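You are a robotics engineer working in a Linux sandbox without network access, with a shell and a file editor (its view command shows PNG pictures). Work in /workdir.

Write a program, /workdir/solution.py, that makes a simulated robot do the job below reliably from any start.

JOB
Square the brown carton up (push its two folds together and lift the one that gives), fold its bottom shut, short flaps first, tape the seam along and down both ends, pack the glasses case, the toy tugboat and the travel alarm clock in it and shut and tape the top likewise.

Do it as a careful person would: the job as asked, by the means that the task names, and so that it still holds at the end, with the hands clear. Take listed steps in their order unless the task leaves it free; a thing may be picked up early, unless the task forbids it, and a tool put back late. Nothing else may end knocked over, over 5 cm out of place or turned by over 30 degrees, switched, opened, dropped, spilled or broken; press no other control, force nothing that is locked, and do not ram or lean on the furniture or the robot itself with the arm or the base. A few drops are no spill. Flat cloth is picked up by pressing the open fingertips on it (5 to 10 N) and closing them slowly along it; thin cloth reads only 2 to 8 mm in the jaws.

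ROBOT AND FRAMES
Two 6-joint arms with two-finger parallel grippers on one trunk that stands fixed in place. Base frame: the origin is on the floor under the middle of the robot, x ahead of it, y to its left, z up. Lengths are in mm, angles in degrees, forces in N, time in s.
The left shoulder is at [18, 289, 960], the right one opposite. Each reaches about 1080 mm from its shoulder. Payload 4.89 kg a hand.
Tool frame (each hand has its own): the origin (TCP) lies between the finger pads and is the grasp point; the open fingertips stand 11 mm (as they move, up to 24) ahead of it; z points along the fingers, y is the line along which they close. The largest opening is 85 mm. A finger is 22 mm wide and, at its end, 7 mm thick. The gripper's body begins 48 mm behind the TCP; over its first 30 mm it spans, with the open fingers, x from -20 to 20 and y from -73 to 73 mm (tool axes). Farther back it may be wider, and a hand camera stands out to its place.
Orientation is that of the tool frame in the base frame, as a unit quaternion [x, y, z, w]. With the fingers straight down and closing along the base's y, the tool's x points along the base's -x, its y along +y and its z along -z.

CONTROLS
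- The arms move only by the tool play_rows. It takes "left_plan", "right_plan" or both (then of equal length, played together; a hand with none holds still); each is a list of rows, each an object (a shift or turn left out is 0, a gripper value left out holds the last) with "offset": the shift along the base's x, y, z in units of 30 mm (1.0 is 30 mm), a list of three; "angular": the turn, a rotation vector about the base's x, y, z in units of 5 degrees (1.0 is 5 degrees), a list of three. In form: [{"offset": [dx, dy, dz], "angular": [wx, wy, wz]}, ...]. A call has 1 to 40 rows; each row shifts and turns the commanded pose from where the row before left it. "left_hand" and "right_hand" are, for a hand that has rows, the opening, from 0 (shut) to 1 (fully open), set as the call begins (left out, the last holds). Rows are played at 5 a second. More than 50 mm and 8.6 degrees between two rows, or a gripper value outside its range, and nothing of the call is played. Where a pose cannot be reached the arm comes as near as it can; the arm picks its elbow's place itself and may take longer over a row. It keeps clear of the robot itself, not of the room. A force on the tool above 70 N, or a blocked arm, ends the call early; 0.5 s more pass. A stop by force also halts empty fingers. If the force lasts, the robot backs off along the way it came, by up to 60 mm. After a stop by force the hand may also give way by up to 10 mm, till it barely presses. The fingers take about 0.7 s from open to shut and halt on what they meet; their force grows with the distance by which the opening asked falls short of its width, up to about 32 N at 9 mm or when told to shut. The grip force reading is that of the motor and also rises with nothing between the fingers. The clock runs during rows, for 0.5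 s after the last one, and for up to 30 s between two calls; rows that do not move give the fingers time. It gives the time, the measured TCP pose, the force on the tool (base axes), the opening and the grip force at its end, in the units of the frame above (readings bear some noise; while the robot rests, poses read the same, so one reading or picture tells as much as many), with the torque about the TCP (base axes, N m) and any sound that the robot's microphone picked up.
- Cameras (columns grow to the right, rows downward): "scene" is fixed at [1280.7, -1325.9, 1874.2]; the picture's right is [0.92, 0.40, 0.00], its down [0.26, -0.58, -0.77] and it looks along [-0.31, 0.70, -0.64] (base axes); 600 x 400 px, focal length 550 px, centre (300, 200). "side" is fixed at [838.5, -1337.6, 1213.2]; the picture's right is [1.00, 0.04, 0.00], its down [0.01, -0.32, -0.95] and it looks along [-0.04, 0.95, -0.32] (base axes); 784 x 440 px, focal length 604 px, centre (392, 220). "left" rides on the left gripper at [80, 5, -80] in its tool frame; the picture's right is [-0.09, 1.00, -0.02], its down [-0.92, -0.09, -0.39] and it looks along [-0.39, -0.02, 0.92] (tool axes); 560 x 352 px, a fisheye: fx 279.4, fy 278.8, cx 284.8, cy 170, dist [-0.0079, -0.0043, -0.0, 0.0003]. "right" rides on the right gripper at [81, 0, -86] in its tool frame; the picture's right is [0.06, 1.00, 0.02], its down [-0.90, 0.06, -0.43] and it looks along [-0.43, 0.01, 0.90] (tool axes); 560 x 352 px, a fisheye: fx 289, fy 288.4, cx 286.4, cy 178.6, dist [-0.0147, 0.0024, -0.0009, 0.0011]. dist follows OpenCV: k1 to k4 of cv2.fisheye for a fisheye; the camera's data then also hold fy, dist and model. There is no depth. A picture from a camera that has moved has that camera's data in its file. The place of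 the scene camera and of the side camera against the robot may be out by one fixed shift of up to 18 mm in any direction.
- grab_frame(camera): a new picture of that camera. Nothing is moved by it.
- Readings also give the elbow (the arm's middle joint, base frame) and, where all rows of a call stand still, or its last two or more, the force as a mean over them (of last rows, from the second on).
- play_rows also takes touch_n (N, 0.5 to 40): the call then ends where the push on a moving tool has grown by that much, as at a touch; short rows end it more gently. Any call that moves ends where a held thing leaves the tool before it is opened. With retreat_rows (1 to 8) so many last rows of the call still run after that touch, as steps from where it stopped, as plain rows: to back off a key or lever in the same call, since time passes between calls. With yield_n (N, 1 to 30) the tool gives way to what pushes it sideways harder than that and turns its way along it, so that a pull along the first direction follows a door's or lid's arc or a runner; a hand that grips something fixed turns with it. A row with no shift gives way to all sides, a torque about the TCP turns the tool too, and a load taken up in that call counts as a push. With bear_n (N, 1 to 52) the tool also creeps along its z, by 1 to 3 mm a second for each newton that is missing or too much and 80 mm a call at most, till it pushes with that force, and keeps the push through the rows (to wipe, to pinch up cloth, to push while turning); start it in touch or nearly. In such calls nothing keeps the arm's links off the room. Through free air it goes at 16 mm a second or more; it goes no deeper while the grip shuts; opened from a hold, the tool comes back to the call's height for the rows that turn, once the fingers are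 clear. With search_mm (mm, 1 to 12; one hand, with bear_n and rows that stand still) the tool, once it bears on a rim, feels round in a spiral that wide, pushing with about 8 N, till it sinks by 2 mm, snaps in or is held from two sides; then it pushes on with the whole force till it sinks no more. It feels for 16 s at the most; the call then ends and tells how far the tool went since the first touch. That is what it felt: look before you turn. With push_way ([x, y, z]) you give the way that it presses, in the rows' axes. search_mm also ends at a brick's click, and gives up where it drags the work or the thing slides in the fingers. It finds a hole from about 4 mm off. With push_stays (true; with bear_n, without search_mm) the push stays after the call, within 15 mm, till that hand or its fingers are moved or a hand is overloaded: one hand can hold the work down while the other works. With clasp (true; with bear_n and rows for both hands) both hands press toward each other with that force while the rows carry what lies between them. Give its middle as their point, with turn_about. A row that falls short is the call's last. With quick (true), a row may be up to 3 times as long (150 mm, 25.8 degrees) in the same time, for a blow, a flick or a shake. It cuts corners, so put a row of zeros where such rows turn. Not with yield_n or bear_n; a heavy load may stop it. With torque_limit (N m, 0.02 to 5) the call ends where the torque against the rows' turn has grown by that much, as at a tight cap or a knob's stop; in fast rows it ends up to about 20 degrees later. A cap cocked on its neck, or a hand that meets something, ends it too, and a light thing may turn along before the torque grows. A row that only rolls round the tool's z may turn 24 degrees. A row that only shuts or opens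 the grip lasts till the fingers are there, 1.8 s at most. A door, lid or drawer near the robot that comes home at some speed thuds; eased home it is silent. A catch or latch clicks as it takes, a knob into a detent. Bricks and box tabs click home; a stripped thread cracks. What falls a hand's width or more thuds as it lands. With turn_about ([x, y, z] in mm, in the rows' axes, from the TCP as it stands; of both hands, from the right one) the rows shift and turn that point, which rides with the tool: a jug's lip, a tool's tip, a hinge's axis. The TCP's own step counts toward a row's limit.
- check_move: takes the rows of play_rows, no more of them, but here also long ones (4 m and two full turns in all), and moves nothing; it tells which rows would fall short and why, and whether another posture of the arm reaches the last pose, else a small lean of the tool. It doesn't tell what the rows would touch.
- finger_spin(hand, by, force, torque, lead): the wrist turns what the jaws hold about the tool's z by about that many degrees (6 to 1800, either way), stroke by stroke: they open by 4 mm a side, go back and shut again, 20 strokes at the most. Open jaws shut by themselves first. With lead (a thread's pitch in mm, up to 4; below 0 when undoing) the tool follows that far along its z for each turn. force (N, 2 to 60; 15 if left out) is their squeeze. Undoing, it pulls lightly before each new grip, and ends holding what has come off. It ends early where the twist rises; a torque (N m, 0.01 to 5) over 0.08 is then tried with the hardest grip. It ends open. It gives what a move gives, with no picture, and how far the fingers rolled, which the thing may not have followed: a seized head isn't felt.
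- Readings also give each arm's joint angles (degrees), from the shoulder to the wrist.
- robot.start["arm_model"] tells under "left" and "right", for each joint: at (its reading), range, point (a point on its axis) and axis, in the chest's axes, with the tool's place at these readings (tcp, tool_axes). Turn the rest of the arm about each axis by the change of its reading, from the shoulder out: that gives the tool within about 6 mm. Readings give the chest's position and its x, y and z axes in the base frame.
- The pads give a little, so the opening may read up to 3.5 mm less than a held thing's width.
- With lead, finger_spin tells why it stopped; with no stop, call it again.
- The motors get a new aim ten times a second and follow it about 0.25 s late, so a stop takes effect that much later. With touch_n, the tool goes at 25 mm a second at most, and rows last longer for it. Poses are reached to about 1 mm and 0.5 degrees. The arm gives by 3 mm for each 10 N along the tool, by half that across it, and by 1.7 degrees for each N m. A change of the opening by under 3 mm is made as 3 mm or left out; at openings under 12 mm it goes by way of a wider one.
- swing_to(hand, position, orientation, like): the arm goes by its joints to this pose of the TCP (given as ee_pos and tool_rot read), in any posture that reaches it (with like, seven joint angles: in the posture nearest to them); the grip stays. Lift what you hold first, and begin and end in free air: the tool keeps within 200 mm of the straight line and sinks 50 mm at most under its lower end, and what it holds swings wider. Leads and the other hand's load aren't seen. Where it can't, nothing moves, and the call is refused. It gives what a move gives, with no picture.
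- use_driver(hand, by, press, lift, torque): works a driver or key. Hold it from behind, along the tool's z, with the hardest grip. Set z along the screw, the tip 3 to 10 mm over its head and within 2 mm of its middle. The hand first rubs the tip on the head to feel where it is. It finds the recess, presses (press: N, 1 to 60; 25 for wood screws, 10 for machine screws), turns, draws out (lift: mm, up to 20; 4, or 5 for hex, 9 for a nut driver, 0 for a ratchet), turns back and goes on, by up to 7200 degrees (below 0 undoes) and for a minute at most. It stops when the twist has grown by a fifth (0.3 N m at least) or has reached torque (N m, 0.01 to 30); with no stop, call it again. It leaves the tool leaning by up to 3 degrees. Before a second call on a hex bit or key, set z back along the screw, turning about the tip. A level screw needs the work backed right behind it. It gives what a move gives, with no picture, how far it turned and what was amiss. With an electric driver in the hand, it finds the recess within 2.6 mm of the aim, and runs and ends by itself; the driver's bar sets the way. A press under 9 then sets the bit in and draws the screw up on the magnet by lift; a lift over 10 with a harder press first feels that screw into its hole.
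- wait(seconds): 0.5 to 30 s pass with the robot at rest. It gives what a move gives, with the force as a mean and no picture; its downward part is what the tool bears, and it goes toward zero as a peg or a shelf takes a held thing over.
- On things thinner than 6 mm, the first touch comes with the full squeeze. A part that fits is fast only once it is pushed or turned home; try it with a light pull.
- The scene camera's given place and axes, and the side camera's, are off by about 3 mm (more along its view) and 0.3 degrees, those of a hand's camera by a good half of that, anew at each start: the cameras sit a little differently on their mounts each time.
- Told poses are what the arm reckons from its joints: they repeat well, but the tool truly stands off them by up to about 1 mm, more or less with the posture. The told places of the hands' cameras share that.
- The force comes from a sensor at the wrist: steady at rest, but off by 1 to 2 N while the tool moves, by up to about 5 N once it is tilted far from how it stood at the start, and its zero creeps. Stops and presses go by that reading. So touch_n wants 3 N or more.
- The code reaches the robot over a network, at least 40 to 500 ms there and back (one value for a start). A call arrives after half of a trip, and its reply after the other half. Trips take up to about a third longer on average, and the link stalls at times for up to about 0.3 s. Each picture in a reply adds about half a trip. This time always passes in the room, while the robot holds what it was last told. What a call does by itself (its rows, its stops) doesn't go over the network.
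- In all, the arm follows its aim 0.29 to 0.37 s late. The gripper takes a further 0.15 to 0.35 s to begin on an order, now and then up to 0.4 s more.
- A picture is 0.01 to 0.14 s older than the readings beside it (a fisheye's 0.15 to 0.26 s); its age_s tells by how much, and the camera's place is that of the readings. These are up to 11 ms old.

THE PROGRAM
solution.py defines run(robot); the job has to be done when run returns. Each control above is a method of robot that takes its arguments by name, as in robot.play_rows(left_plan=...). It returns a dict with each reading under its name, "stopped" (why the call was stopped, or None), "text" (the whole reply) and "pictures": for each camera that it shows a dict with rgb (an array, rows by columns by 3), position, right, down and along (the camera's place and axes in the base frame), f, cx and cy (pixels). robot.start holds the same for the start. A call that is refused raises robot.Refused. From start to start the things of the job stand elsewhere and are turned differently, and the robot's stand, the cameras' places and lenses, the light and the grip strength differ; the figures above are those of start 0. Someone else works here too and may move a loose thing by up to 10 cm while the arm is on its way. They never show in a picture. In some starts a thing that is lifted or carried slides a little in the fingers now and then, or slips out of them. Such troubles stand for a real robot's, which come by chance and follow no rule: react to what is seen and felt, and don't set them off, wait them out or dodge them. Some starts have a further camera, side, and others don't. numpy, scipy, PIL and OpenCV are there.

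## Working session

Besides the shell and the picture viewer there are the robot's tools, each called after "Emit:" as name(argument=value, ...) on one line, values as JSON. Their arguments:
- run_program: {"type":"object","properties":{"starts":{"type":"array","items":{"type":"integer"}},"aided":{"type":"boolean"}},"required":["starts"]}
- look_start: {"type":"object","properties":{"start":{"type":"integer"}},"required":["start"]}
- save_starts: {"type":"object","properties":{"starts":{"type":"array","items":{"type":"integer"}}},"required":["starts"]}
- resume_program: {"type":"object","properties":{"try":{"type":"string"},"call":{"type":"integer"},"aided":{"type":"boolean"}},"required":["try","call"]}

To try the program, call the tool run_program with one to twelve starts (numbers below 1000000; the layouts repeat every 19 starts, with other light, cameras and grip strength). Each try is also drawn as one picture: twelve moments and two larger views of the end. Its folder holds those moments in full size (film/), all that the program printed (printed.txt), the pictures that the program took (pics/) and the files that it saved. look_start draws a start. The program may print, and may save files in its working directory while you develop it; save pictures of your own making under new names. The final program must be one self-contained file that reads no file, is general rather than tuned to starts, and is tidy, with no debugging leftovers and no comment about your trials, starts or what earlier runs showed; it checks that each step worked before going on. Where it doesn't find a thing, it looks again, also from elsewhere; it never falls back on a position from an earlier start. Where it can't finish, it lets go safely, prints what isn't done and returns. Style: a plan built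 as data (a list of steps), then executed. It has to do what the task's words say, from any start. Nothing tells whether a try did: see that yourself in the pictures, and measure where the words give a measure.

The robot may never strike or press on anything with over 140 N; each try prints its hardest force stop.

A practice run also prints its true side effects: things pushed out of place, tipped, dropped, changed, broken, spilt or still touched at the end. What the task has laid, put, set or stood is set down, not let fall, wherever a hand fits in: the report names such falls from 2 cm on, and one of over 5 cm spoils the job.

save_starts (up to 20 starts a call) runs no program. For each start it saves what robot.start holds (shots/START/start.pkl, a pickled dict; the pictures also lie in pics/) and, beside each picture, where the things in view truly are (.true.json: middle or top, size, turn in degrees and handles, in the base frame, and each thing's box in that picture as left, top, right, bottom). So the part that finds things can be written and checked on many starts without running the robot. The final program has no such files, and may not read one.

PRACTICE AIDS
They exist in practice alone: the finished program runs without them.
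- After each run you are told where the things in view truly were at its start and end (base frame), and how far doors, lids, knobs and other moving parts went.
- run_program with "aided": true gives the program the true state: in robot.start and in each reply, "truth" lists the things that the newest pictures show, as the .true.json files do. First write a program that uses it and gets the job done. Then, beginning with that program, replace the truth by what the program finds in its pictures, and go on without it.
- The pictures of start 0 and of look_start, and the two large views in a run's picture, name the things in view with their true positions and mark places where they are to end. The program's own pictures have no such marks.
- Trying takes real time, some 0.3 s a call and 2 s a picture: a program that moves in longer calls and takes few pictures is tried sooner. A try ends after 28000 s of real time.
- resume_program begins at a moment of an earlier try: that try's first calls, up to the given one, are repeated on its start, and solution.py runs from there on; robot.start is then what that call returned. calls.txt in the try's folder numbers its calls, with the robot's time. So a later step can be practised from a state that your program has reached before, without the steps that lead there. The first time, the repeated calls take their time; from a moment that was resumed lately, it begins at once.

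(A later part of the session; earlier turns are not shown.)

```bash
cd /workdir && wc -l src/*.py && cat fin.sh mk.sh && cat dev/x217.py && cat dev/mg.py
```

```text
  109 src/a_geometry.py
  159 src/b_arm.py
  127 src/c_motion.py
  199 src/d_vision.py
   84 src/e_things.py
  296 src/f_moves.py
  184 src/g_bench.py
  162 src/h_worker.py
  473 src/i_steps.py
 1793 total
#!/bin/bash
# final build -> solution.py, with a check for unknown and unused names
cd /workdir; cat src/[a-z]_*.py | grep -v '# DEBUG$' | python3 -c "
import sys,re; sys.stdout.write(re.sub(r'\n{4,}','\n\n\n',sys.stdin.read()))" > solution.py
python3 - <<'PY'
import ast,builtins,re,collections
s=open('/workdir/solution.py').read(); t=ast.parse(s); g={}; exec(compile(s,'s','exec'),g)
bound={n.id for n in ast.walk(t) if isinstance(n,ast.Name) and isinstance(n.ctx,ast.Store)}|{n.arg for n in ast.walk(t) if isinstance(n,ast.arg)}|{n.name for n in ast.walk(t) if isinstance(n,ast.FunctionDef)}
print('unknown:',{n.id for n in ast.walk(t) if isinstance(n,ast.Name)}-bound-set(g)-set(dir(builtins)))
words=collections.Counter(re.findall(r'\w+',s))
names=[n.name for n in ast.walk(t) if isinstance(n,(ast.FunctionDef,ast.ClassDef))]+[k for k in g if k[0]!='_']+[n.attr for n in ast.walk(t) if isinstance(n,ast.Attribute) and isinstance(n.ctx,ast.Store)]
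print('used once:',sorted({n for n in names if words[n]<2})); print(len(s.splitlines()),'lines; longest',max(map(len,s.splitlines())))
PY
#!/bin/bash
# mk.sh dev/x.py ... : core + given files -> solution.py
cd /workdir; cat src/[a-z]_*.py dev/dbg.py "$@" > solution.py

def run(robot):
    VERBOSE[0]=True; w=Packer(Spy(robot)); restore(w,'gASVaBYAAAAAAAB9lCiMBXRhYmxllEdAhmQAAAAAAIwGdGhpbmdzlH2UKIwHbGVhZmxldJSMFm51bXB5Ll9jb3JlLm11bHRpYXJyYXmUjAxfcmVjb25zdHJ1Y3SUk5SMBW51bXB5lIwHbmRhcnJheZSTlEsAhZRDAWKUh5RSlChLAUsESwSGlGgIjAVkdHlwZZSTlIwCZjiUiYiHlFKUKEsDjAE8lE5OTkr/////Sv////9LAHSUYolDgCL8t6LzUuM/6LotdyVN5z8PWntitb/UP64dkufbFpNACrjUZKqB6b8fvtTnQ6fhP4M01BVtcM8/+A1UUKHpYsAAAAAAAAAAANIaBiH5B9q/l3//rsM77T+kLNYYZ4WJQAAAAAAAAAAAAAAAAAAAAAAAAAAAAAAAAAAAAAAAAPA/lHSUYmgHaApLAIWUaAyHlFKUKEsBSwOFlGgUiUMYAAAAAABAakAAAAAAAEBVQAAAAAAAcGJAlHSUYoaUjAh0YXBlIGd1bpRoB2gKSwCFlGgMh5RSlChLAUsESwSGlGgUiUOA1E84gW/+5D83HKG0lCbovwAAAAAAAAAAAAAAAABYkEA3HKG0lCboP9RPOIFv/uQ/AAAAAAAAAAAAAAAAANCGwAAAAAAAAAAAAAAAAAAAAAAAAAAAAADwPwAAAAAATIdAAAAAAAAAAAAAAAAAAAAAAAAAAAAAAAAAAAAAAAAA8D+UdJRiaAdoCksAhZRoDIeUUpQoSwFLA4WUaBSJQxgAAAAAAEBjQAAAAAAAgE9AAAAAAAAAPUCUdJRihpSMBmNhcnRvbpRoB2gKSwCFlGgMh5RSlChLAUsESwSGlGgUiUOAvnpIhGQj5D8ooxU1Yd7oPwAAAAAAAAAAAAAAAAAIhEAooxU1Yd7ov756SIRkI+Q/AAAAAAAAAAAAAAAAAABTwAAAAAAAAAAAAAAAAAAAAAAAAAAAAADwP+kYNLlNxYhAAAAAAAAAAAAAAAAAAAAAAAAAAAAAAAAAAAAAAAAA8D+UdJRiaAdoCksAhZRoDIeUUpQoSwFLA4WUaBSJQxgAAAAAAHBcQAAAAAAAoFNAScegyW0KU0CUdJRihpSMBHdhbGyUaAdoCksAhZRoDIeUUpQoSwFLBEsEhpRoFIlDgDnJvbF/s+O/02P0U2I36b8AAAAAAAAAADK7DlGX3ZZA02P0U2I36T85yb2xf7PjvwAAAAAAAAAAyDKRAicIQ0AAAAAAAAAAAAAAAAAAAAAAAAAAAAAA8D8AAAAAAGSGQAAAAAAAAAAAAAAAAAAAAAAAAAAAAAAAAAAAAAAAAPA/lHSUYmgHaApLAIWUaAyHlFKUKEsBSwOFlGgRjAJpOJSJiIeUUpQoSwNoFU5OTkr/////Sv////9LAHSUYolDGMQJAAAAAAAAyAAAAAAAAADQBwAAAAAAAJR0lGKGlHWMA3RvcJRoB2gKSwCFlGgMh5RSlChLAUsESwSGlGgUiUOAOcm9sX+z47/TY/RTYjfpvwAAAAAAAAAAY9kCqfcXkEDTY/RTYjfpPznJvbF/s+O/AAAAAAAAAADPuJxLzchywAAAAAAAAAAAAAAAAAAAAAAAAAAAAADwPwAAAAAAZIZAAAAAAAAAAAAAAAAAAAAAAAAAAAAAAAAAAAAAAAAA8D+UdJRijAZwbGFjZXOUfZQoaARoB2gKSwCFlGgMh5RSlChLAUsESwSGlGgUiUOAIfy3ovNS4z8IuNRkqoHpPwAAAAAAAAAARu8V5hSSkkAIuNRkqoHpvyH8t6LzUuM/AAAAAAAAAACco801YQ5mwAAAAAAAAAAAAAAAAAAAAAAAAAAAAADwPwAAAAAAZIZAAAAAAAAAAAAAAAAAAAAAAAAAAAAAAAAAAAAAAAAA8D+UdJRiaCBoB2gKSwCFlGgMh5RSlChLAUsESwSGlGgUiUOA1E84gW/+5D83HKG0lCbovwAAAAAAAAAAAAAAAABYkEA3HKG0lCboP9RPOIFv/uQ/AAAAAAAAAAAAAAAAANCGwAAAAAAAAAAAAAAAAAAAAAAAAAAAAADwPwAA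AAAAZIZAAAAAAAAAAAAAAAAAAAAAAAAAAAAAAAAAAAAAAAAA8D+UdJRiaC5oB2gKSwCFlGgMh5RSlChLAUsESwSGlGgUiUOAvnpIhGQj5D8ooxU1Yd7oPwAAAAAAAAAAAAAAAAAIhEAooxU1Yd7ov756SIRkI+Q/AAAAAAAAAAAAAAAAAABTwAAAAAAAAAAAAAAAAAAAAAAAAAAAAADwPwAAAAAAZIZAAAAAAAAAAAAAAAAAAAAAAAAAAAAAAAAAAAAAAAAA8D+UdJRijAxnbGFzc2VzIGNhc2WUaAdoCksAhZRoDIeUUpQoSwFLBEsEhpRoFIlDgDgjcgdsW+M/IdamYD176b8AAAAAAAAAANAuTcVoqYVAIdamYD176T85I3IHbFvjPwAAAAAAAAAAw8HaUyR7bsAAAAAAAAAAAAAAAAAAAAAAAAAAAAAA8D8AAAAAAGSGQAAAAAAAAAAAAAAAAAAAAAAAAAAAAAAAAAAAAAAAAPA/lHSUYowLdG95IHR1Z2JvYXSUaAdoCksAhZRoDIeUUpQoSwFLBEsEhpRoFIlDgFlKenk7beS/W28DqN6h6L8AAAAAAAAAABqFfLYxeYZAWm8DqN6h6D9ZSnp5O23kvwAAAAAAAAAABO03ez/rScAAAAAAAAAAAAAAAAAAAAAAAQAAAAAA8D8AAAAAAGSGQAAAAAAAAAAAAAAAAAAAAAAAAAAAAAAAAAAAAAAAAPA/lHSUYowLYWxhcm0gY2xvY2uUaAdoCksAhZRoDIeUUpQoSwFLBEsEhpRoFIlDgIcM4baUnsk/AQk91Dta7z8AAAAAAAAAAIQjhFRAXIpAAQk91Dta77+KDOG2lJ7JPwAAAAAAAAAAnd+/bOrfYsAAAAAAAAAAAAAAAAAAAAAAAAAAAAAA8D8AAAAAAGSGQAAAAAAAAAAAAAAAAAAAAAAAAAAAAAAAAAAAAAAAAPA/lHSUYnWMCXdvcmtfc3BvdJRoB2gKSwCFlGgMh5RSlChLAUsESwSGlGgUiUOAHBY8UreR5D85UM+ib4PoPwAAAAAAAAAAq8guH57rg0A5UM+ib4PovxwWPFK3keQ/AAAAAAAAAADwCgkj4I9SwAAAAAAAAAAAAAAAAAAAAAAAAAAAAADwPwAAAAAAZIZAAAAAAAAAAAAAAAAAAAAAAAAAAAAAAAAAAAAAAAAA8D+UdJRijAlmbGF0X3Nwb3SUaAdoCksAhZRoDIeUUpQoSwFLBEsEhpRoFIlDgAIAAAAAAOA/qkxY6Hq26z8AAAAAAAAAAIIh9a4NlYRAqkxY6Hq2678CAAAAAADgPwAAAAAAAAAAlqAUF/G6YMAAAAAAAAAAAAAAAAAAAAAAAAAAAAAA8D8AAAAAAGSGQAAAAAAAAAAAAAAAAAAAAAAAAAAAAAAAAAAAAAAAAPA/lHSUYowIcmVzZXJ2ZWSUfZSMB3dvcmtpbmeUXZQoaAdoCksAhZRoDIeUUpQoSwFLBEsEhpRoFIlDgBwWPFK3keQ/OVDPom+D6D8AAAAAAAAAAKvILh+e64NAOVDPom+D6L8cFjxSt5HkPwAAAAAAAAAA8AoJI+CPUsAAAAAAAAAAAAAAAAAAAAAAAAAAAAAA8D8AAAAAANiIQAAAAAAAAAAAAAAAAAAAAAAAAAAAAAAAAAAAAAAAAPA/lHSUYmgHaApLAIWUaAyHlFKUKEsBSwOFlGgUiUMYAAAAAABwXEAAAAAAAABfQAAAAAAAoFNAlHSUYoaUaAdoCksAhZRoDIeUUpQoSwFLBEsEhpRoFIlDgBwWPFK3keQ/OVDPom+D6D8AAAAAAAAAAKvILh+e64NAOVDPom+D6L8cFjxSt5HkPwAAAAAAAAAA8AoJI+CPUsAAAAAAAAAAAAAAAAAAAAAAAAAAAAAA8D8AAAAAANiIQAAAAAAAAAAAAAAAAAAAAAAAAAAAAAAAAAAAAAAAAPA/lHSUYmgHaApLAIWUaAyHlFKUKEsBSwOFlGgUiUMYAAAAAABwXEAAAAAAAABfQAAAAAAAoFNAlHSUYoaUaAdoCksAhZRoDIeUUpQoSwFLBEsEhpRoFIlDgBwWPFK3keQ/OVDPom+D6D8AAAAAAAAAAKvILh+e64NAOVDPom+D6L8cFjxSt5HkPwAAAAAAAAAA8AoJI+CPUsAAAAAAAAAAAAAAAAAAAAAAAAAAAAAA8D8AAAAAANiIQAAAAAAAAAAAAAAAAAAAAAAAAAAAAAAAAAAAAAAAAPA/lHSUYmgHaApLAIWUaAyHlFKUKEsBSwOFlGgUiUMYAAAAAABwXEAAAAAAAABfQAAAAAAAoFNAlHSUYoaUaAdoCksAhZRoDIeUUpQoSwFLBEsEhpRoFIlDgBwWPFK3keQ/OVDPom+D6D8AAAAAAAAAAKvI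Lh+e64NAOVDPom+D6L8cFjxSt5HkPwAAAAAAAAAA8AoJI+CPUsAAAAAAAAAAAAAAAAAAAAAAAAAAAAAA8D8AAAAAANiIQAAAAAAAAAAAAAAAAAAAAAAAAAAAAAAAAAAAAAAAAPA/lHSUYmgHaApLAIWUaAyHlFKUKEsBSwOFlGgUiUMYAAAAAABwXEAAAAAAAABfQAAAAAAAoFNAlHSUYoaUaAdoCksAhZRoDIeUUpQoSwFLBEsEhpRoFIlDgBwWPFK3keQ/OVDPom+D6D8AAAAAAAAAAKvILh+e64NAOVDPom+D6L8cFjxSt5HkPwAAAAAAAAAA8AoJI+CPUsAAAAAAAAAAAAAAAAAAAAAAAAAAAAAA8D8AAAAAANiIQAAAAAAAAAAAAAAAAAAAAAAAAAAAAAAAAAAAAAAAAPA/lHSUYmgHaApLAIWUaAyHlFKUKEsBSwOFlGgUiUMYAAAAAABwXEAAAAAAAABfQAAAAAAAoFNAlHSUYoaUaAdoCksAhZRoDIeUUpQoSwFLBEsEhpRoFIlDgBwWPFK3keQ/OVDPom+D6D8AAAAAAAAAAKvILh+e64NAOVDPom+D6L8cFjxSt5HkPwAAAAAAAAAA8AoJI+CPUsAAAAAAAAAAAAAAAAAAAAAAAAAAAAAA8D8AAAAAANiIQAAAAAAAAAAAAAAAAAAAAAAAAAAAAAAAAAAAAAAAAPA/lHSUYmgHaApLAIWUaAyHlFKUKEsBSwOFlGgUiUMYAAAAAABwXEAAAAAAAABfQAAAAAAAoFNAlHSUYoaUaAdoCksAhZRoDIeUUpQoSwFLBEsEhpRoFIlDgBwWPFK3keQ/OVDPom+D6D8AAAAAAAAAAN3vtMO3xIRAOVDPom+D6L8cFjxSt5HkPwAAAAAAAAAAaEG8+ralWsAAAAAAAAAAAAAAAAAAAAAAAAAAAAAA8D8AAAAAANiIQAAAAAAAAAAAAAAAAAAAAAAAAAAAAAAAAAAAAAAAAPA/lHSUYmgHaApLAIWUaAyHlFKUKEsBSwOFlGgUiUMYRAKQYBuaa0AAAAAAAABfQAAAAAAAoFNAlHSUYoaUaAdoCksAhZRoDIeUUpQoSwFLBEsEhpRoFIlDgBwWPFK3keQ/OVDPom+D6D8AAAAAAAAAAKvILh+e64NAOVDPom+D6L8cFjxSt5HkPwAAAAAAAAAA8AoJI+CPUsAAAAAAAAAAAAAAAAAAAAAAAAAAAAAA8D8AAAAAANiIQAAAAAAAAAAAAAAAAAAAAAAAAAAAAAAAAAAAAAAAAPA/lHSUYmgHaApLAIWUaAyHlFKUKEsBSwOFlGgUiUMYAAAAAABwXEAAAAAAAABfQAAAAAAAoFNAlHSUYoaUaAdoCksAhZRoDIeUUpQoSwFLBEsEhpRoFIlDgBwWPFK3keQ/OVDPom+D6D8AAAAAAAAAAKvILh+e64NAOVDPom+D6L8cFjxSt5HkPwAAAAAAAAAA8AoJI+CPUsAAAAAAAAAAAAAAAAAAAAAAAAAAAAAA8D8AAAAAANiIQAAAAAAAAAAAAAAAAAAAAAAAAAAAAAAAAAAAAAAAAPA/lHSUYmgHaApLAIWUaAyHlFKUKEsBSwOFlGgUiUMYAAAAAABwXEAAAAAAAABfQAAAAAAAoFNAlHSUYoaUaAdoCksAhZRoDIeUUpQoSwFLBEsEhpRoFIlDgBwWPFK3keQ/OVDPom+D6D8AAAAAAAAAAKvILh+e64NAOVDPom+D6L8cFjxSt5HkPwAAAAAAAAAA8AoJI+CPUsAAAAAAAAAAAAAAAAAAAAAAAAAAAAAA8D8AAAAAANiIQAAAAAAAAAAAAAAAAAAAAAAAAAAAAAAAAAAAAAAAAPA/lHSUYmgHaApLAIWUaAyHlFKUKEsBSwOFlGgUiUMYAAAAAABwXEAAAAAAAABfQAAAAAAAoFNAlHSUYoaUaAdoCksAhZRoDIeUUpQoSwFLBEsEhpRoFIlDgBwWPFK3keQ/OVDPom+D6D8AAAAAAAAAAEgkt41YGoNAOVDPom+D6L8cFjxSt5HkPwAAAAAAAAAA03YqZViJRcAAAAAAAAAAAAAAAAAAAAAAAAAAAAAA8D8AAAAAANiIQAAAAAAAAAAAAAAAAAAAAAAAAAAAAAAAAAAAAAAAAPA/lHSUYmgHaApLAIWUaAyHlFKUKEsBSwOFlGgUiUMYTYrTtEZOY0AAAAAAAABfQAAAAAAAoFNAlHSUYoaUaAdoCksAhZRoDIeUUpQoSwFLBEsEhpRoFIlDgBwWPFK3keQ/OVDPom+D6D8AAAAAAAAAAFaPo8gAEIJAOVDPom+D6L8cFjxSt5HkPwAAAAAAAAAAAGzhpEUrC8AAAAAAAAAAAAAAAAAAAAAAAAAAAAAA8D8AAAAAANiIQAAA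AAAAAAAAAAAAAAAAAAAAAAAAAAAAAAAAAAAAAPA/lHSUYmgHaApLAIWUaAyHlFKUKEsBSwOFlGgUiUMY7ovsKrPHaUAAAAAAAABfQAAAAAAAoFNAlHSUYoaUaAdoCksAhZRoDIeUUpQoSwFLBEsEhpRoFIlDgBwWPFK3keQ/OVDPom+D6D8AAAAAAAAAAIUwA9+Ik4RAOVDPom+D6L8cFjxSt5HkPwAAAAAAAAAAv09dCs3QWMAAAAAAAAAAAAAAAAAAAAAAAAAAAAAA8D8AAAAAANiIQAAAAAAAAAAAAAAAAAAAAAAAAAAAAAAAAAAAAAAAAPA/lHSUYmgHaApLAIWUaAyHlFKUKEsBSwOFlGgUiUMY9XlsCu5MYkAAAAAAAABfQAAAAAAAoFNAlHSUYoaUaAdoCksAhZRoDIeUUpQoSwFLBEsEhpRoFIlDgBwWPFK3keQ/OVDPom+D6D8AAAAAAAAAAAACunU7x4VAOVDPom+D6L8cFjxSt5HkPwAAAAAAAAAAQoV1DDMjYsAAAAAAAAAAAAAAAAAAAAAAAAAAAAAA8D8AAAAAANiIQAAAAAAAAAAAAAAAAAAAAAAAAAAAAAAAAAAAAAAAAPA/lHSUYmgHaApLAIWUaAyHlFKUKEsBSwOFlGgUiUMY8YvsKrPHaUAAAAAAAABfQAAAAAAAoFNAlHSUYoaUZXOMBnNoYXBlc5R9lChod0sIaHBLBmhpSwRoLksUaCBLAmgESwB1jAVmb3Jtc5R9lChoBF2UKEsASwFlaCBdlChLAksWZWguXZRLFGF1dS4=')
    for h in HANDS: w.shot(h)
    H=Packer.creep
    def cr(s,ways,**k):
        h=next(iter(ways))
        if len(s.load[OTHER[h]]):
            s.shot(h); t=TRUTH.get('red tape gun'); print('  TRUTH',t and (t['centre'],t['yaw'],t.get('tilt'),t['handles']),'goal',ways[h][0][:3,3].round(),ways[h][0][:3,1].round(2))
        H(s,ways,**k)
    Packer.creep=cr
    for st in PLAN[19:]:
        if not w.attempt(*st): builtins.print('GAVE UP'); break
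"""Monte Carlo for the gun: mg.py layout MODE count. MODE d: noisy draws in step 4; o: gun dropped overturned; u: dropped upright"""
import sys,copy
N,MODE,CNT=int(sys.argv[1]),sys.argv[2],int(sys.argv[3]); del sys.argv[1:]; exec(open('/workdir/dev/kine.py').read())
f=Fake(globals(),pickle.load(open('/workdir/shots/%d/start.pkl'%N,'rb'))); w=K(f); w.n=N; res=[]
def clone(w):
    f=w.robot; w.robot=None; memo={id(s):s for s in KNOWN}; v=copy.deepcopy(w,memo); w.robot=f; v.robot=copy.copy(f); v.robot.P=dict(f.P); v.robot.o=dict(f.o); return v
D=K.draw
def noisy(s,name):
    a=s.places[name]; D(s,name); b=s.places[name]
    s.note(name,moved(a,(b-a)[:3,3]*rng.uniform(0.5,1)+(*rng.normal(0,5,2),0))@turn_about(np.array([38,10,0]),Z,rng.normal(0,9)))
K.draw=noisy
H=K.turn_gun_over
def over(s):
    r=H(s); print('OVER'*r); return r
K.turn_gun_over=over
for i,(text,step,*a) in enumerate(PLAN):
    step=getattr(K,step.__name__); rng=np.random.default_rng(0)
    if i in ((4,) if MODE=='d' else (10,19)):
        for k in range(CNT):
            v=clone(w); rng=np.random.default_rng(100*i+k); out=io.StringIO()
            while 1:
                P=moved(w.places[GUN],apply(turn(Z,rng.uniform(0,360)),rng.uniform(0,10 if MODE=='d' else 200)*X))@turn(Z,rng.normal(0,1 if MODE=='d' else 50))
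                if v.clearance(GUN,P[None],v.boxes([GUN]))[0]>0 and v.on_table(P[:3,3])>40: break
            v.note(GUN,P,OVERTURNED_GUN if MODE=='o' else TAPE_GUN); t=time.time()
            with contextlib.redirect_stdout(out):
                try: v.fetch(GUN); e=''
                except Trouble as x: Q=v.places[GUN]; e='[%s %s r%.0f]'%(str(x).replace('the ','').replace('tape gun','')[:38],show(Q),min(np.linalg.norm((Q[:3,3]-shoulder(h))[:2]) for h in HANDS)); pickle.dump({k:getattr(v,k) for k in 'table things top places work_spot flat_spot reserved'.split()},open('/workdir/tmp/mg_%d_%d.pkl'%(N,len(res)),'wb'))
            c=''.join('O' if 'OVER' in l else 'r' if 'raking' in l else 'd' if 'draw' in l else 'P' if 'park tape' in l else 'p' if 'park' in l else '' for l in out.getvalue().split('\n'))
            res.append((c or '.')+e)
        if MODE=='d' or i==19: break
    with contextlib.redirect_stdout(io.StringIO()): step(w,*a)
print(N,MODE,' '.join(res),flush=True)
```

```bash
cd /workdir && cat src/i_steps.py
```

```text
# ---------------------------------------------------------------- laying out the work

LOOSE = (CARTON,) + GOODS
LYING, UPENDED, UPRIGHT = 77.0, HALF_HEIGHT + FLAP, HALF_HEIGHT
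AREA = 75.0
TRIES = 8


def squared_at(flat):
    """The frame of the squared carton, with its x toward the right hand, and the roll that brings its bottom up."""
    reverse = lifter_at(flat) == 'left'
    return flat @ placed(-75, 0, 0, 180 * reverse), 90 if reverse else -90


def lifter_at(flat):
    return 'right' if flat[1, 0] < 0 else 'left'


def ground(place, moves, shape):
    """The part of the table that a manoeuvre on the carton needs for itself, as a box."""
    points = [block(*shape.bounds)]
    for _, moment in postures(place[None], moves):
        for hand, posture in moment.items():
            (centres,), radii = part(arm_balls(hand, *posture), MOVING)
            local = apply(inv(place), centres)
            low = local[:, 2] - radii < AREA
            points += [local[low] + side * radii[low, None] for side in (-1, 1)]
    return box_around(place, card(*points).bounds)


class Planner(Worker):
    """Chooses where on the table the work is done, and brings the things to where the arms can handle them."""

    def __init__(self, robot):
        super().__init__(robot)
        self.work_spot = self.flat_spot = self.held = None
        self.reserved = {}
        self.quarter = self.side = 0

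    def spots(self, bounds, pitch, yaws, margin):
        """Frames all over the table in which a thing lies well within its edges."""
        grid = apply(self.top, block(*[np.arange(-h, h, pitch) for h in HALF_TABLE], [0]))
        grid = grid[np.linalg.norm(grid[:, :2], axis=1) < 1150]
        places = np.array([frame(point) for point in grid])[:, None] @ np.array([turn(Z, yaw) for yaw in yaws])
        places = places.reshape(-1, 4, 4)
        return places[self.on_table(spread(places, block(*bounds))).min(-1) > margin]

    def strain(self, places, needs, skip, extra=()):
        """For each frame, how cramped the arms are by a list of needs, each met by any of its variants."""
        strain = np.zeros(len(places))
        for variants, body in needs:
            kept = np.isfinite(strain)
            room = np.max([self.room(places[kept], moves, skip, body, extra) for moves in variants], 0)
            strain[kept] += np.where(room > 0, np.exp(-room / 8), np.inf)
        return strain

    def clearance(self, name, places, boxes):
        """How far a thing in each of these frames is from all the boxes."""
        balls = self.shapes[name].balls
        return np.min([box_gap((spread(places, balls[:, :3]), balls[:, 3]), box) for box in boxes], 0)

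    def choose_spots(self):
        tall = standing(UPENDED)
        turns = [([turning(hand, *heights, -90, *clasp) for clasp in CLASPS], tall)
                 for hand in HANDS for heights in ((UPENDED, LYING), (LYING, UPRIGHT))]
        needs = [need for middle in (UPENDED, UPRIGHT) for need in (
            ([folding_short(middle)], standing(middle)),
            (tapings(middle), standing(middle, 90, 90)),
            ([folding_first(middle, *fold) for fold in FOLDS], standing(middle)),
            *[([folding_long(middle, hand, side) for hand in HANDS], standing(middle)) for side in (1, -1)])]
        packs = [([packing(self.shapes[name], *hold) for hold in using_grips(self.shapes[name])[::2]], None) for name in GOODS]
        places = self.spots(tall.bounds, 20, range(-70, -15, 5), 45)
        places = places[np.linalg.norm(places[:, :2, 3] - (600, 0), axis=1) < 200]
        strain = self.strain(places, needs + turns + packs, LOOSE) + np.exp((100 - self.on_table(places[:, :3, 3])) / 30)
        if not np.isfinite(strain).any():
            raise Trouble('no spot of the table suits both arms')
        self.work_spot = places[np.argmin(strain)]
        print('  work', self.work_spot[:3, 3].round(), round(yaw_of(self.work_spot)), round(strain.min(), 2))  # DEBUG
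        manoeuvres = [self.best(self.work_spot, variants, LOOSE, body) for variants, body in needs + turns]
        self.reserved['working'] = [ground(self.work_spot, moves, lying(UPENDED, UPENDED)) for moves in manoeuvres]
        self.choose_flat_spot()
        if not self.can_lift(GUN, self.places[GUN][None], [GUN, *LOOSE])[0]:
            with contextlib.suppress(OutOfReach):
                self.reserved['sliding'].append(box_around(self.drawing(GUN, [GUN, *LOOSE])[-1], TAPE_GUN.bounds))

    def choose_flat_spot(self):
        """Finds a spot for squaring the carton to which it can be slid, and reserves that and the way there."""
        start, places = self.places[CARTON], self.spots(FLAT.bounds, 30, [*range(-160, -10, 10), *range(20, 170, 10)], -20)
        places = places[np.linalg.norm(places[:, :2, 3] - self.work_spot[:2, 3], axis=1) < 250]
        cost = np.array([distance(start, place)[1] / 300 + distance(squared_at(place)[0], self.work_spot)[0] / 600
                         for place in places])
        for hand in HANDS:
            own = np.array([lifter_at(place) == hand for place in places])
            cost[own] += self.strain(places[own], [([squaring(hand)], None)], LOOSE)
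        for k in np.argsort(cost)[:np.isfinite(cost).sum()]:
            way = self.slideway(start, places[k], self.boxes(LOOSE))
            try:
                self.clasp_for(squared_at(places[k])[0], LYING, UPENDED, squared_at(places[k])[1], LOOSE, 10)
                self.slide_for(way, LOOSE)
            except Trouble:
                continue
            self.flat_spot = places[k]
            print('  flat', self.flat_spot[:3, 3].round(), round(yaw_of(self.flat_spot)), round(cost[k], 2))  # DEBUG
            self.reserved['squaring'] = [ground(places[k], squaring(lifter_at(places[k])), FLAT)]
            self.reserved['sliding'] = [box_around(place, [*(FLAT.bounds[:2] + (-15, 15)), (0, AREA)]) for place in way[1:]]
            return
        raise Trouble('the carton cannot be brought to where both arms reach it')

    def slideway(self, start, goal, boxes):
        """Poses through which the flat carton slides from start to goal past the boxes, or None.

        A short way is bowed, because the carton turns with the fingers only while it slides.
        """
        share, bow = np.linspace(0, 1, 11), max(0, 50 - distance(start, goal)[0] / 2)
        for late, aside in itertools.product((1, 2, 4), (X, -X, Y, -Y) if bow else [X]):
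            way = np.array([moved(start, (goal - start)[:3, 3] * (1 - (1 - t) ** late) + bow * sin(180 * t) * aside)
                            @ turn(Z, yaw_of(inv(start) @ goal) * t ** late) for t in share])
            clear = self.clearance(CARTON, way, boxes)
            if np.all(clear >= np.minimum(clear[0] - 4 + 40 * share, 15)):
                return list(way)
        return None

    def slide_for(self, way, skip):
        if way is None:
            raise Trouble('something is in the way of the carton')
        touches = [placed(x, 0, 7, yaw) @ tool_at(0 * Z, leaning(X, lean), X, (11 * (lean > 0), 0, 11))
                   for lean in (0, 30) for x in (0, -80, 80) for yaw in range(0, 360, 90)]
        return self.best(way[0], [dragging(CARTON, hand, touch, 7, [inv(way[0]) @ place for place in way[1:]], opening=STROKE)
                                  for touch in touches for hand in HANDS], skip)

    def clasp_for(self, place, before, after, degrees, skip, least=0):
        goal = inv(place) @ self.work_spot
        return together(*[self.best(place, [turning(hand, before, after, degrees, *clasp, goal) for clasp in CLASPS],
                                    skip, None, least) for hand in HANDS])

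    def awkwardness(self, name, places, grips):
        shape, gone = self.shapes[name], GOODS[:GOODS.index(name)] if name in GOODS else ()
        carton = box_around(self.work_spot, (closed(UPENDED) if name == GUN else standing(UPRIGHT)).bounds + (-15, 15))
        return self.strain(places, [([borrowing(shape, *hold) for hold in grips(shape)], None)], [name, *gone], [carton])

    def can_lift(self, name, places, skip):
        shape = self.shapes[name]
        return np.max([self.room(places, picking(shape, *hold), skip) for hold in carrying_grips(shape)[0]], 0) > 0

    def is_handy(self, name, grips=using_grips, limit=0.5):
        """Whether a thing lies out of the way of the work, and so that it can be taken as its use requires."""
        place, reserved = self.places[name][None], sum(self.reserved.values(), [])
        return self.clearance(name, place, reserved)[0] > 5 and self.awkwardness(name, place, grips)[0] < limit

    def neighbourliness(self, name, places):
        """How far a thing in each of these frames keeps from the other things, and from the hands that are to take them."""
        gaps, box = [self.clearance(name, places, self.boxes([name])) - 13], box_around(np.eye(4), self.shapes[name].bounds)
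        for other in set(self.others(name)) & {GUN, *GOODS}:
            shape, place = self.shapes[other], self.places[other]
            _, grip = max(using_grips(shape), key=lambda hold: self.room(place[None], picking(shape, *hold), [name, other])[0])
            balls = hand_balls(grip_width(shape, grip) + 22)
            gaps.append(box_gap((spread(inv(places) @ place @ grip, balls[:, :3]), balls[:, 3]), box))
        return np.min(gaps, 0)

    def park(self, name, grips=using_grips):
        """Carries a thing to a handy place. Returns False if no hand can do so from where it lies."""
        start, shape = self.places[name], self.shapes[name]
        places = self.spots(np.maximum(shape.bounds, -110), 30, range(0, 360, 15), 25)
        clear = np.minimum(self.clearance(name, places, sum(self.reserved.values(), [])), self.neighbourliness(name, places)) - 12
        places, clear = places[clear > 0], clear[clear > 0]
        cost = self.awkwardness(name, places, grips) + 0.5 * np.exp(-clear / 20) + np.exp(-self.on_table(places[:, :3, 3]) / 60)
        cost += [distance(start, place)[0] / 1000 + distance(start, place)[1] / 1000 for place in places]
        places, cost, options = places[np.argsort(cost)[:400]], np.sort(cost)[:400], []
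        for holds in carrying_grips(shape):
            for hand, grip in [] if options else holds:
                room = self.room(start[None], picking(shape, hand, grip), [name])[0]
                if room > 0 and len(places):
                    total = cost + 2 * np.exp(-room / 8) + self.strain(places, [([putting(shape, hand, grip)], None)], [name])
                    options += [(total.min(), hand, grip, places[np.argmin(total)])] * int(np.isfinite(total).any())
        if not options:
            return False
        _, hand, grip, place = min(options, key=lambda option: option[0])
        print('  park', name, hand, place[:3, 3].round(), round(yaw_of(place)), round(_, 2))  # DEBUG
        self.pick(name, hand, grip)
        self.put(name, hand, grip, place)
        return True

    def pick(self, name, hand, grip):
        self.held = name, hand, grip
        self.perform(self.places[name], picking(self.shapes[name], hand, grip))
        del self.things[name]

    def put(self, name, hand, grip, place):
        self.perform(place, putting(self.shapes[name], hand, grip))
        self.note(name, place)
        self.held = None

    def pulls(self, name, hand, skip):
        """The shifts that best bring a thing nearer to a hand and into the open, in the thing's own frame."""
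        place, balls = self.places[name], self.shapes[name].balls[:, :3]
        shifts = np.array([(*point, 0) for length in (130, 70) for point in circle(0, 0, length)])
        ways = np.array([[place @ frame(share * shift) for shift in shifts] for share in (0, 0.15, 0.5, 1)])
        clear, ends = self.clearance(name, ways, self.boxes(skip)), ways[-1, :, :3, 3]
        cost = np.linalg.norm(ends - shoulder(hand), axis=1).clip(min=850) - 0.3 * clear[-1].clip(max=100)
        cost -= 60 * self.can_lift(name, ways[-1], skip) + 0.5 * self.on_table(spread(ways[-1], balls)).min(-1).clip(max=0)
        free = (clear.min(0) > min(clear[0, 0] - 3, 20)) & (self.on_table(ends) > 55)
        return [frame(shifts[k]) for k in np.argsort(cost) if free[k]][:4]

    def drawing(self, name, skip):
        """The means, hand and moves by which a thing is drawn, by its top, to where it is easier to take; and that place."""
        place, shape = self.places[name], self.shapes[name]
        hands = sorted(HANDS, key=lambda each: np.linalg.norm(shoulder(each) - place[:3, 3]))
        for means, hand in itertools.product(SLANTS, hands):
            if means is raking and (shape is not TAPE_GUN or CASE not in self.things or self.shapes[CASE] is not GLASSES_CASE):
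                break
            home = unit(apply(inv(place), shoulder(hand)) * (1, 1, 0))
            slants = np.concatenate([np.array([turn(Z, yaw) for yaw in range(0, 360, 3)]) @ slant for slant in SLANTS[means]])
            for pull in self.pulls(name, hand, skip):
                for point in purchases(means, shape, home, unit(pull[:3, 3])):
                    touches = moved(slants, point)
                    room = self.room(place @ touches, [move('fly', {hand: np.eye(4)}, opening=0)], skip)
                    touches = touches[np.argsort(-room, kind='stable')[:min(25, np.sum(room > 0))]]
                    if self.on_table(apply(place, [point, apply(pull, point)])).min() > 20:
                        with contextlib.suppress(Trouble):
                            moves = self.best(place, [means(name, hand, touch, pull) for touch in touches], skip)
                            return means, hand, moves, place @ pull
        raise OutOfReach('the %s lies out of reach' % name)

    @contextlib.contextmanager
    def keeping_free(self, name, place):
        """Reserves, for a while, the room around a place of a thing."""
        self.reserved[name] = [box_around(place, np.add(self.shapes[name].bounds, (-70, 70)))]
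        try:
            yield
        finally:
            del self.reserved[name]

    def draw(self, name):
        means, hand, moves, goal = self.drawing(name, [name])
        print('  draw', name, means.__name__, hand, 'by (%.0f,%.0f) to %.0f' % (*(goal - self.places[name])[:2, 3], np.linalg.norm((goal[:3, 3] - shoulder(hand))[:2])))  # DEBUG
        if means is raking:
            with self.keeping_free(name, goal):
                _, grip = self.fetch(CASE, lambda _: [(hand, turn(Z, yaw) @ RAKE_GRIP) for yaw in (0, 180)])[0]
            self.pick(CASE, hand, grip)
        self.perform(self.places[name], moves)
        self.note(name, goal)
        if means is raking:
            self.put(CASE, hand, grip, self.places[CASE])

    def make_room(self, name):
        """Takes away one of the goods that lie close to a thing. Returns False if there is none that can be."""
        place = self.places[name]
        near = [other for other in self.others(name) if other in GOODS and self.clearance(name, place, [self.things[other]]) < 45]
        for other in near:
            self.locate(other)
        with self.keeping_free(name, place):
            return any(map(self.park, near))

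    def roomiest(self, places, moves, skip):
        room = self.room(places, moves, skip)
        if room.max(initial=0) <= 0:
            raise Trouble('the arms have no room for this')
        return places[np.argmax(room)]

    def turn_gun_over(self):
        """Rights a gun that has fallen on its roll. Returns False if no hand can take it where it lies."""
        place, on_edge = self.places[GUN], ON_EDGE @ ROLL_GRIP
        for hand, by_plate in carrying_grips(OVERTURNED_GUN)[0]:
            by_handle = frame(GUN_GRIP[:3, 3], by_plate[:3, :3])
            if self.room(place[None], picking(OVERTURNED_GUN, hand, by_plate) + putting(TAPE_GUN, hand, by_handle), [GUN])[0] > 0:
                break
        else:
            return False
        spots, moves = self.spots(np.clip(TAPE_GUN.bounds, -80, 80), 50, range(0, 360, 15), 0), righting(hand, by_plate, by_handle)
        aloft = self.roomiest(moved(spots, 400 * Z), moves, [GUN])
        refuge = self.roomiest(spots[self.clearance(GUN, spots, self.boxes([GUN])) > 10], putting(TAPE_GUN, OTHER[hand], on_edge), [GUN])
        self.pick(GUN, hand, by_plate)
        try:
            self.perform(aloft, moves)
        finally:
            if len(self.load[OTHER[hand]]):
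                self.held, self.places[GUN] = (GUN, OTHER[hand], on_edge), refuge
        self.held, self.shapes[GUN] = (GUN, hand, by_handle), TAPE_GUN
        self.put(GUN, hand, by_handle, place)
        return True

    def fetch(self, name, grips=using_grips):
        """Sees to it that a thing lies handy. Returns the hands and grips that can take it for its use."""
        for limit in np.linspace(0.5, 1.5, 10):
            place, shape = self.locate(name), self.shapes[name]
            if shape is not OVERTURNED_GUN and self.is_handy(name, grips, limit):
                rooms = [self.room(place[None], borrowing(shape, *hold), [name])[0] for hold in grips(shape)]
                return [hold for hold, room in zip(grips(shape), rooms) if room >= min(4, max(rooms))]
            carried = self.turn_gun_over() if shape is OVERTURNED_GUN else self.park(name, grips)
            if not carried and not self.make_room(name):
                self.draw(name)
        raise Trouble('the %s cannot be taken' % name)


# ---------------------------------------------------------------- the steps of the job

class Packer(Planner):
    """Each step ends with a check and raises Trouble if it fails; it can then be taken again."""

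    def survey(self):
        if self.top is None:
            self.shift(dict.fromkeys(HANDS, 80 * Z))
        shots = self.overview()
        self.table = table_level(shots)
        self.find_table(shots)
        self.feel_table(self.bare_spot(shots))
        missing = set(self.find_table(shots)) - {LEAFLET}
        if missing:
            raise Trouble('not found: ' + ', '.join(sorted(missing)))

    def clear_spots(self):
        for name in GOODS:
            if not self.is_handy(name):
                self.fetch(name)

    def slide_carton(self):
        for slack in (1, 1, 1, 1.5, 2):
            place = self.locate(CARTON)
            length, angle = distance(place, self.flat_spot)
            if length < 15 * slack and angle < 4 * slack:
                del self.reserved['sliding']
                return
            way = self.slideway(place, self.flat_spot, self.boxes([CARTON]))
            self.perform(place, self.slide_for(way, [CARTON]))
            self.note(CARTON, self.flat_spot)
        raise Trouble('the carton does not slide')

    def fetch_gun(self):
        """A gun that is out of reach stops the job only once the tape is needed."""
        with contextlib.suppress(OutOfReach):
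            self.fetch(GUN)

    def reshape(self, moves, place, shape):
        """Makes a manoeuvre on the carton, and looks whether that left it in the new shape."""
        self.forms[CARTON] = [shape, self.shapes[CARTON]]
        self.perform(self.places[CARTON], moves)
        self.note(CARTON, place, max(self.forms[CARTON], key=lambda form: form.bounds[2, 1]))
        self.locate(CARTON)
        if self.shapes[CARTON] is not shape:
            raise Trouble('the carton has not taken its new shape')
        self.forms[CARTON] = [shape]

    def square(self, shape):
        flat = self.places[CARTON]
        if self.shapes[CARTON] is FLAT:
            place, self.quarter = squared_at(flat)
            self.reshape(self.best(flat, [squaring(lifter_at(flat))], [CARTON]), place, shape)

    def roll_over(self, before, after, shape):
        if self.shapes[CARTON] is not shape:
            degrees = self.quarter if after == UPENDED else -90
            self.reshape(self.clasp_for(self.places[CARTON], before, after, degrees, [CARTON]), self.work_spot, shape)
        self.reserved.pop('squaring', None)

    def settle(self, middle, variants, skip, body=None):
        """The number of a manoeuvre's roomiest variant. If the carton has strayed too far for it, it is first carried back."""
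        for _ in range(3):
            place = self.places[CARTON]
            rooms = np.array([self.room(np.array([place, self.work_spot]), moves, skip, body) for moves in variants])
            here, there = rooms.max(0)
            if here > np.clip(there - 3, 0, 4) and distance(place, self.work_spot)[0] < 40:
                return rooms[:, 0].argmax()
            if there <= 0:
                break
            self.reshape(self.clasp_for(place, middle, middle, 0, [CARTON]), self.work_spot, self.shapes[CARTON])
        raise Trouble('the arms have no room around the carton')

    def fold_short(self, middle):
        self.settle(middle, [folding_short(middle)], [CARTON])
        self.reshape(folding_short(middle), self.places[CARTON], standing(middle, 72))

    def fold_first(self, middle, *shapes):
        if self.shapes[CARTON] is not shapes[self.side > 0]:
            variants = [folding_first(middle, *fold) for fold in FOLDS]
            chosen = self.settle(middle, variants, [CARTON], standing(middle))
            self.side = FOLDS[chosen][1]
            self.reshape(variants[chosen], self.places[CARTON], shapes[self.side > 0])

    def fold_second(self, middle, shape):
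        if self.shapes[CARTON] is not shape:
            variants = [folding_long(middle, hand, -self.side) for hand in HANDS]
            self.reshape(variants[self.settle(middle, variants, [CARTON], standing(middle))], self.places[CARTON], shape)

    def tape(self, middle, shut):
        if self.shapes[CARTON] is shut and self.is_taped(middle + HALF_HEIGHT):
            return
        (hand, grip), = self.fetch(GUN)
        weight = WEIGHTS[self.settle(middle, tapings(middle), [CARTON, GUN], standing(middle, 90, 90))]
        self.forms[CARTON] = [shut, standing(middle, 90, AJAR)]
        self.pick(GUN, hand, grip)
        self.perform(self.places[CARTON], taping(middle, grip, *weight))
        self.put(GUN, hand, grip, self.places[GUN])
        self.locate(CARTON)
        if self.shapes[CARTON] is not shut or not self.is_taped(middle + HALF_HEIGHT):
            raise Trouble('the tape does not hold the seam and both ends')

    def pack(self, name):
        holds, shape = self.fetch(name), self.shapes[name]
        hand, grip = holds[self.settle(UPRIGHT, [packing(shape, *hold) for hold in holds], [CARTON, name])]
        self.pick(name, hand, grip)
        self.perform(self.places[CARTON], packing(shape, hand, grip))
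        del self.forms[name]
        self.held = None
        self.locate(CARTON)

    def withdraw(self, hand):
        if self.room_gap(self.balls(hand)) < 15:
            self.shift({hand: -25 * self.aim[hand][:3, 2]}, step=10)
        for _ in range(5):
            if self.room_gap(self.balls(hand)) < 15:
                self.shift({hand: 45 * Z}, step=15)
        if self.held and hand == self.held[1]:
            name, _, grip = self.held
            if len(self.load[hand]) and self.opening(hand) > 10:
                self.put(name, hand, grip, self.places[name])
            self.load[hand], self.held = NOTHING, None
            self.note(name, self.places[name])
        self.rest(hand)

    def let_go(self):
        """Takes both hands back as well as can be, and lays what one of them still holds where it was taken from."""
        for hand in 3 * sorted(HANDS, key=lambda each: len(self.load[each])):
            with contextlib.suppress(Trouble, self.robot.Refused):
                self.withdraw(hand)

    def attempt(self, text, step, *arguments):
        """Takes a step, again if need be. Returns whether it worked."""
        for count in range(TRIES):
            try:
                if count and self.work_spot is not None:
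                    self.locate(CARTON)
                step(self, *arguments)
                return True
            except (Trouble, self.robot.Refused) as trouble:
                print('Could not %s: %s.' % (text, str(trouble).split(';')[0]))
                troubled(self, str(trouble).split(';')[0])  # DEBUG
                self.let_go()
        return False


def closing(side, middle):
    return [('fold the short %s flaps' % side, Packer.fold_short, middle),
            ('fold the first long %s flap' % side, Packer.fold_first, middle,
             standing(middle, 85, AJAR, 0), standing(middle, 85, 0, AJAR)),
            ('fold the second long %s flap' % side, Packer.fold_second, middle, standing(middle, 90, AJAR)),
            ('tape the ' + side, Packer.tape, middle, closed(middle))]


PLAN = [
    ('find the table and the things on it', Packer.survey),
    ('choose where to work', Packer.choose_spots),
    ('put aside what is in the way', Packer.clear_spots),
    ('slide the carton within reach of both hands', Packer.slide_carton),
    ('bring the tape gun within reach', Packer.fetch_gun),
    ('square the carton up', Packer.square, lying(UPENDED, UPENDED)),
    ('turn its bottom up', Packer.roll_over, LYING, UPENDED, standing(UPENDED)),
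    *closing('bottom', UPENDED),
    ('lay the carton on its side', Packer.roll_over, UPENDED, LYING, lying(UPENDED, HALF_HEIGHT)),
    ('stand it on its bottom', Packer.roll_over, LYING, UPRIGHT, standing(UPRIGHT)),
    *[('pack the ' + name, Packer.pack, name) for name in GOODS],
    *closing('top', UPRIGHT),
    ('take the hands clear', Packer.rest, *HANDS)]


def run(robot):
    packer = Packer(robot)
    for number, step in enumerate(PLAN):
        if not packer.attempt(*step):
            print('Not done: %s.' % '; '.join(text for text, *_ in PLAN[number:-1] or [step]))
            return
    print('The carton is packed, shut and taped.')
```

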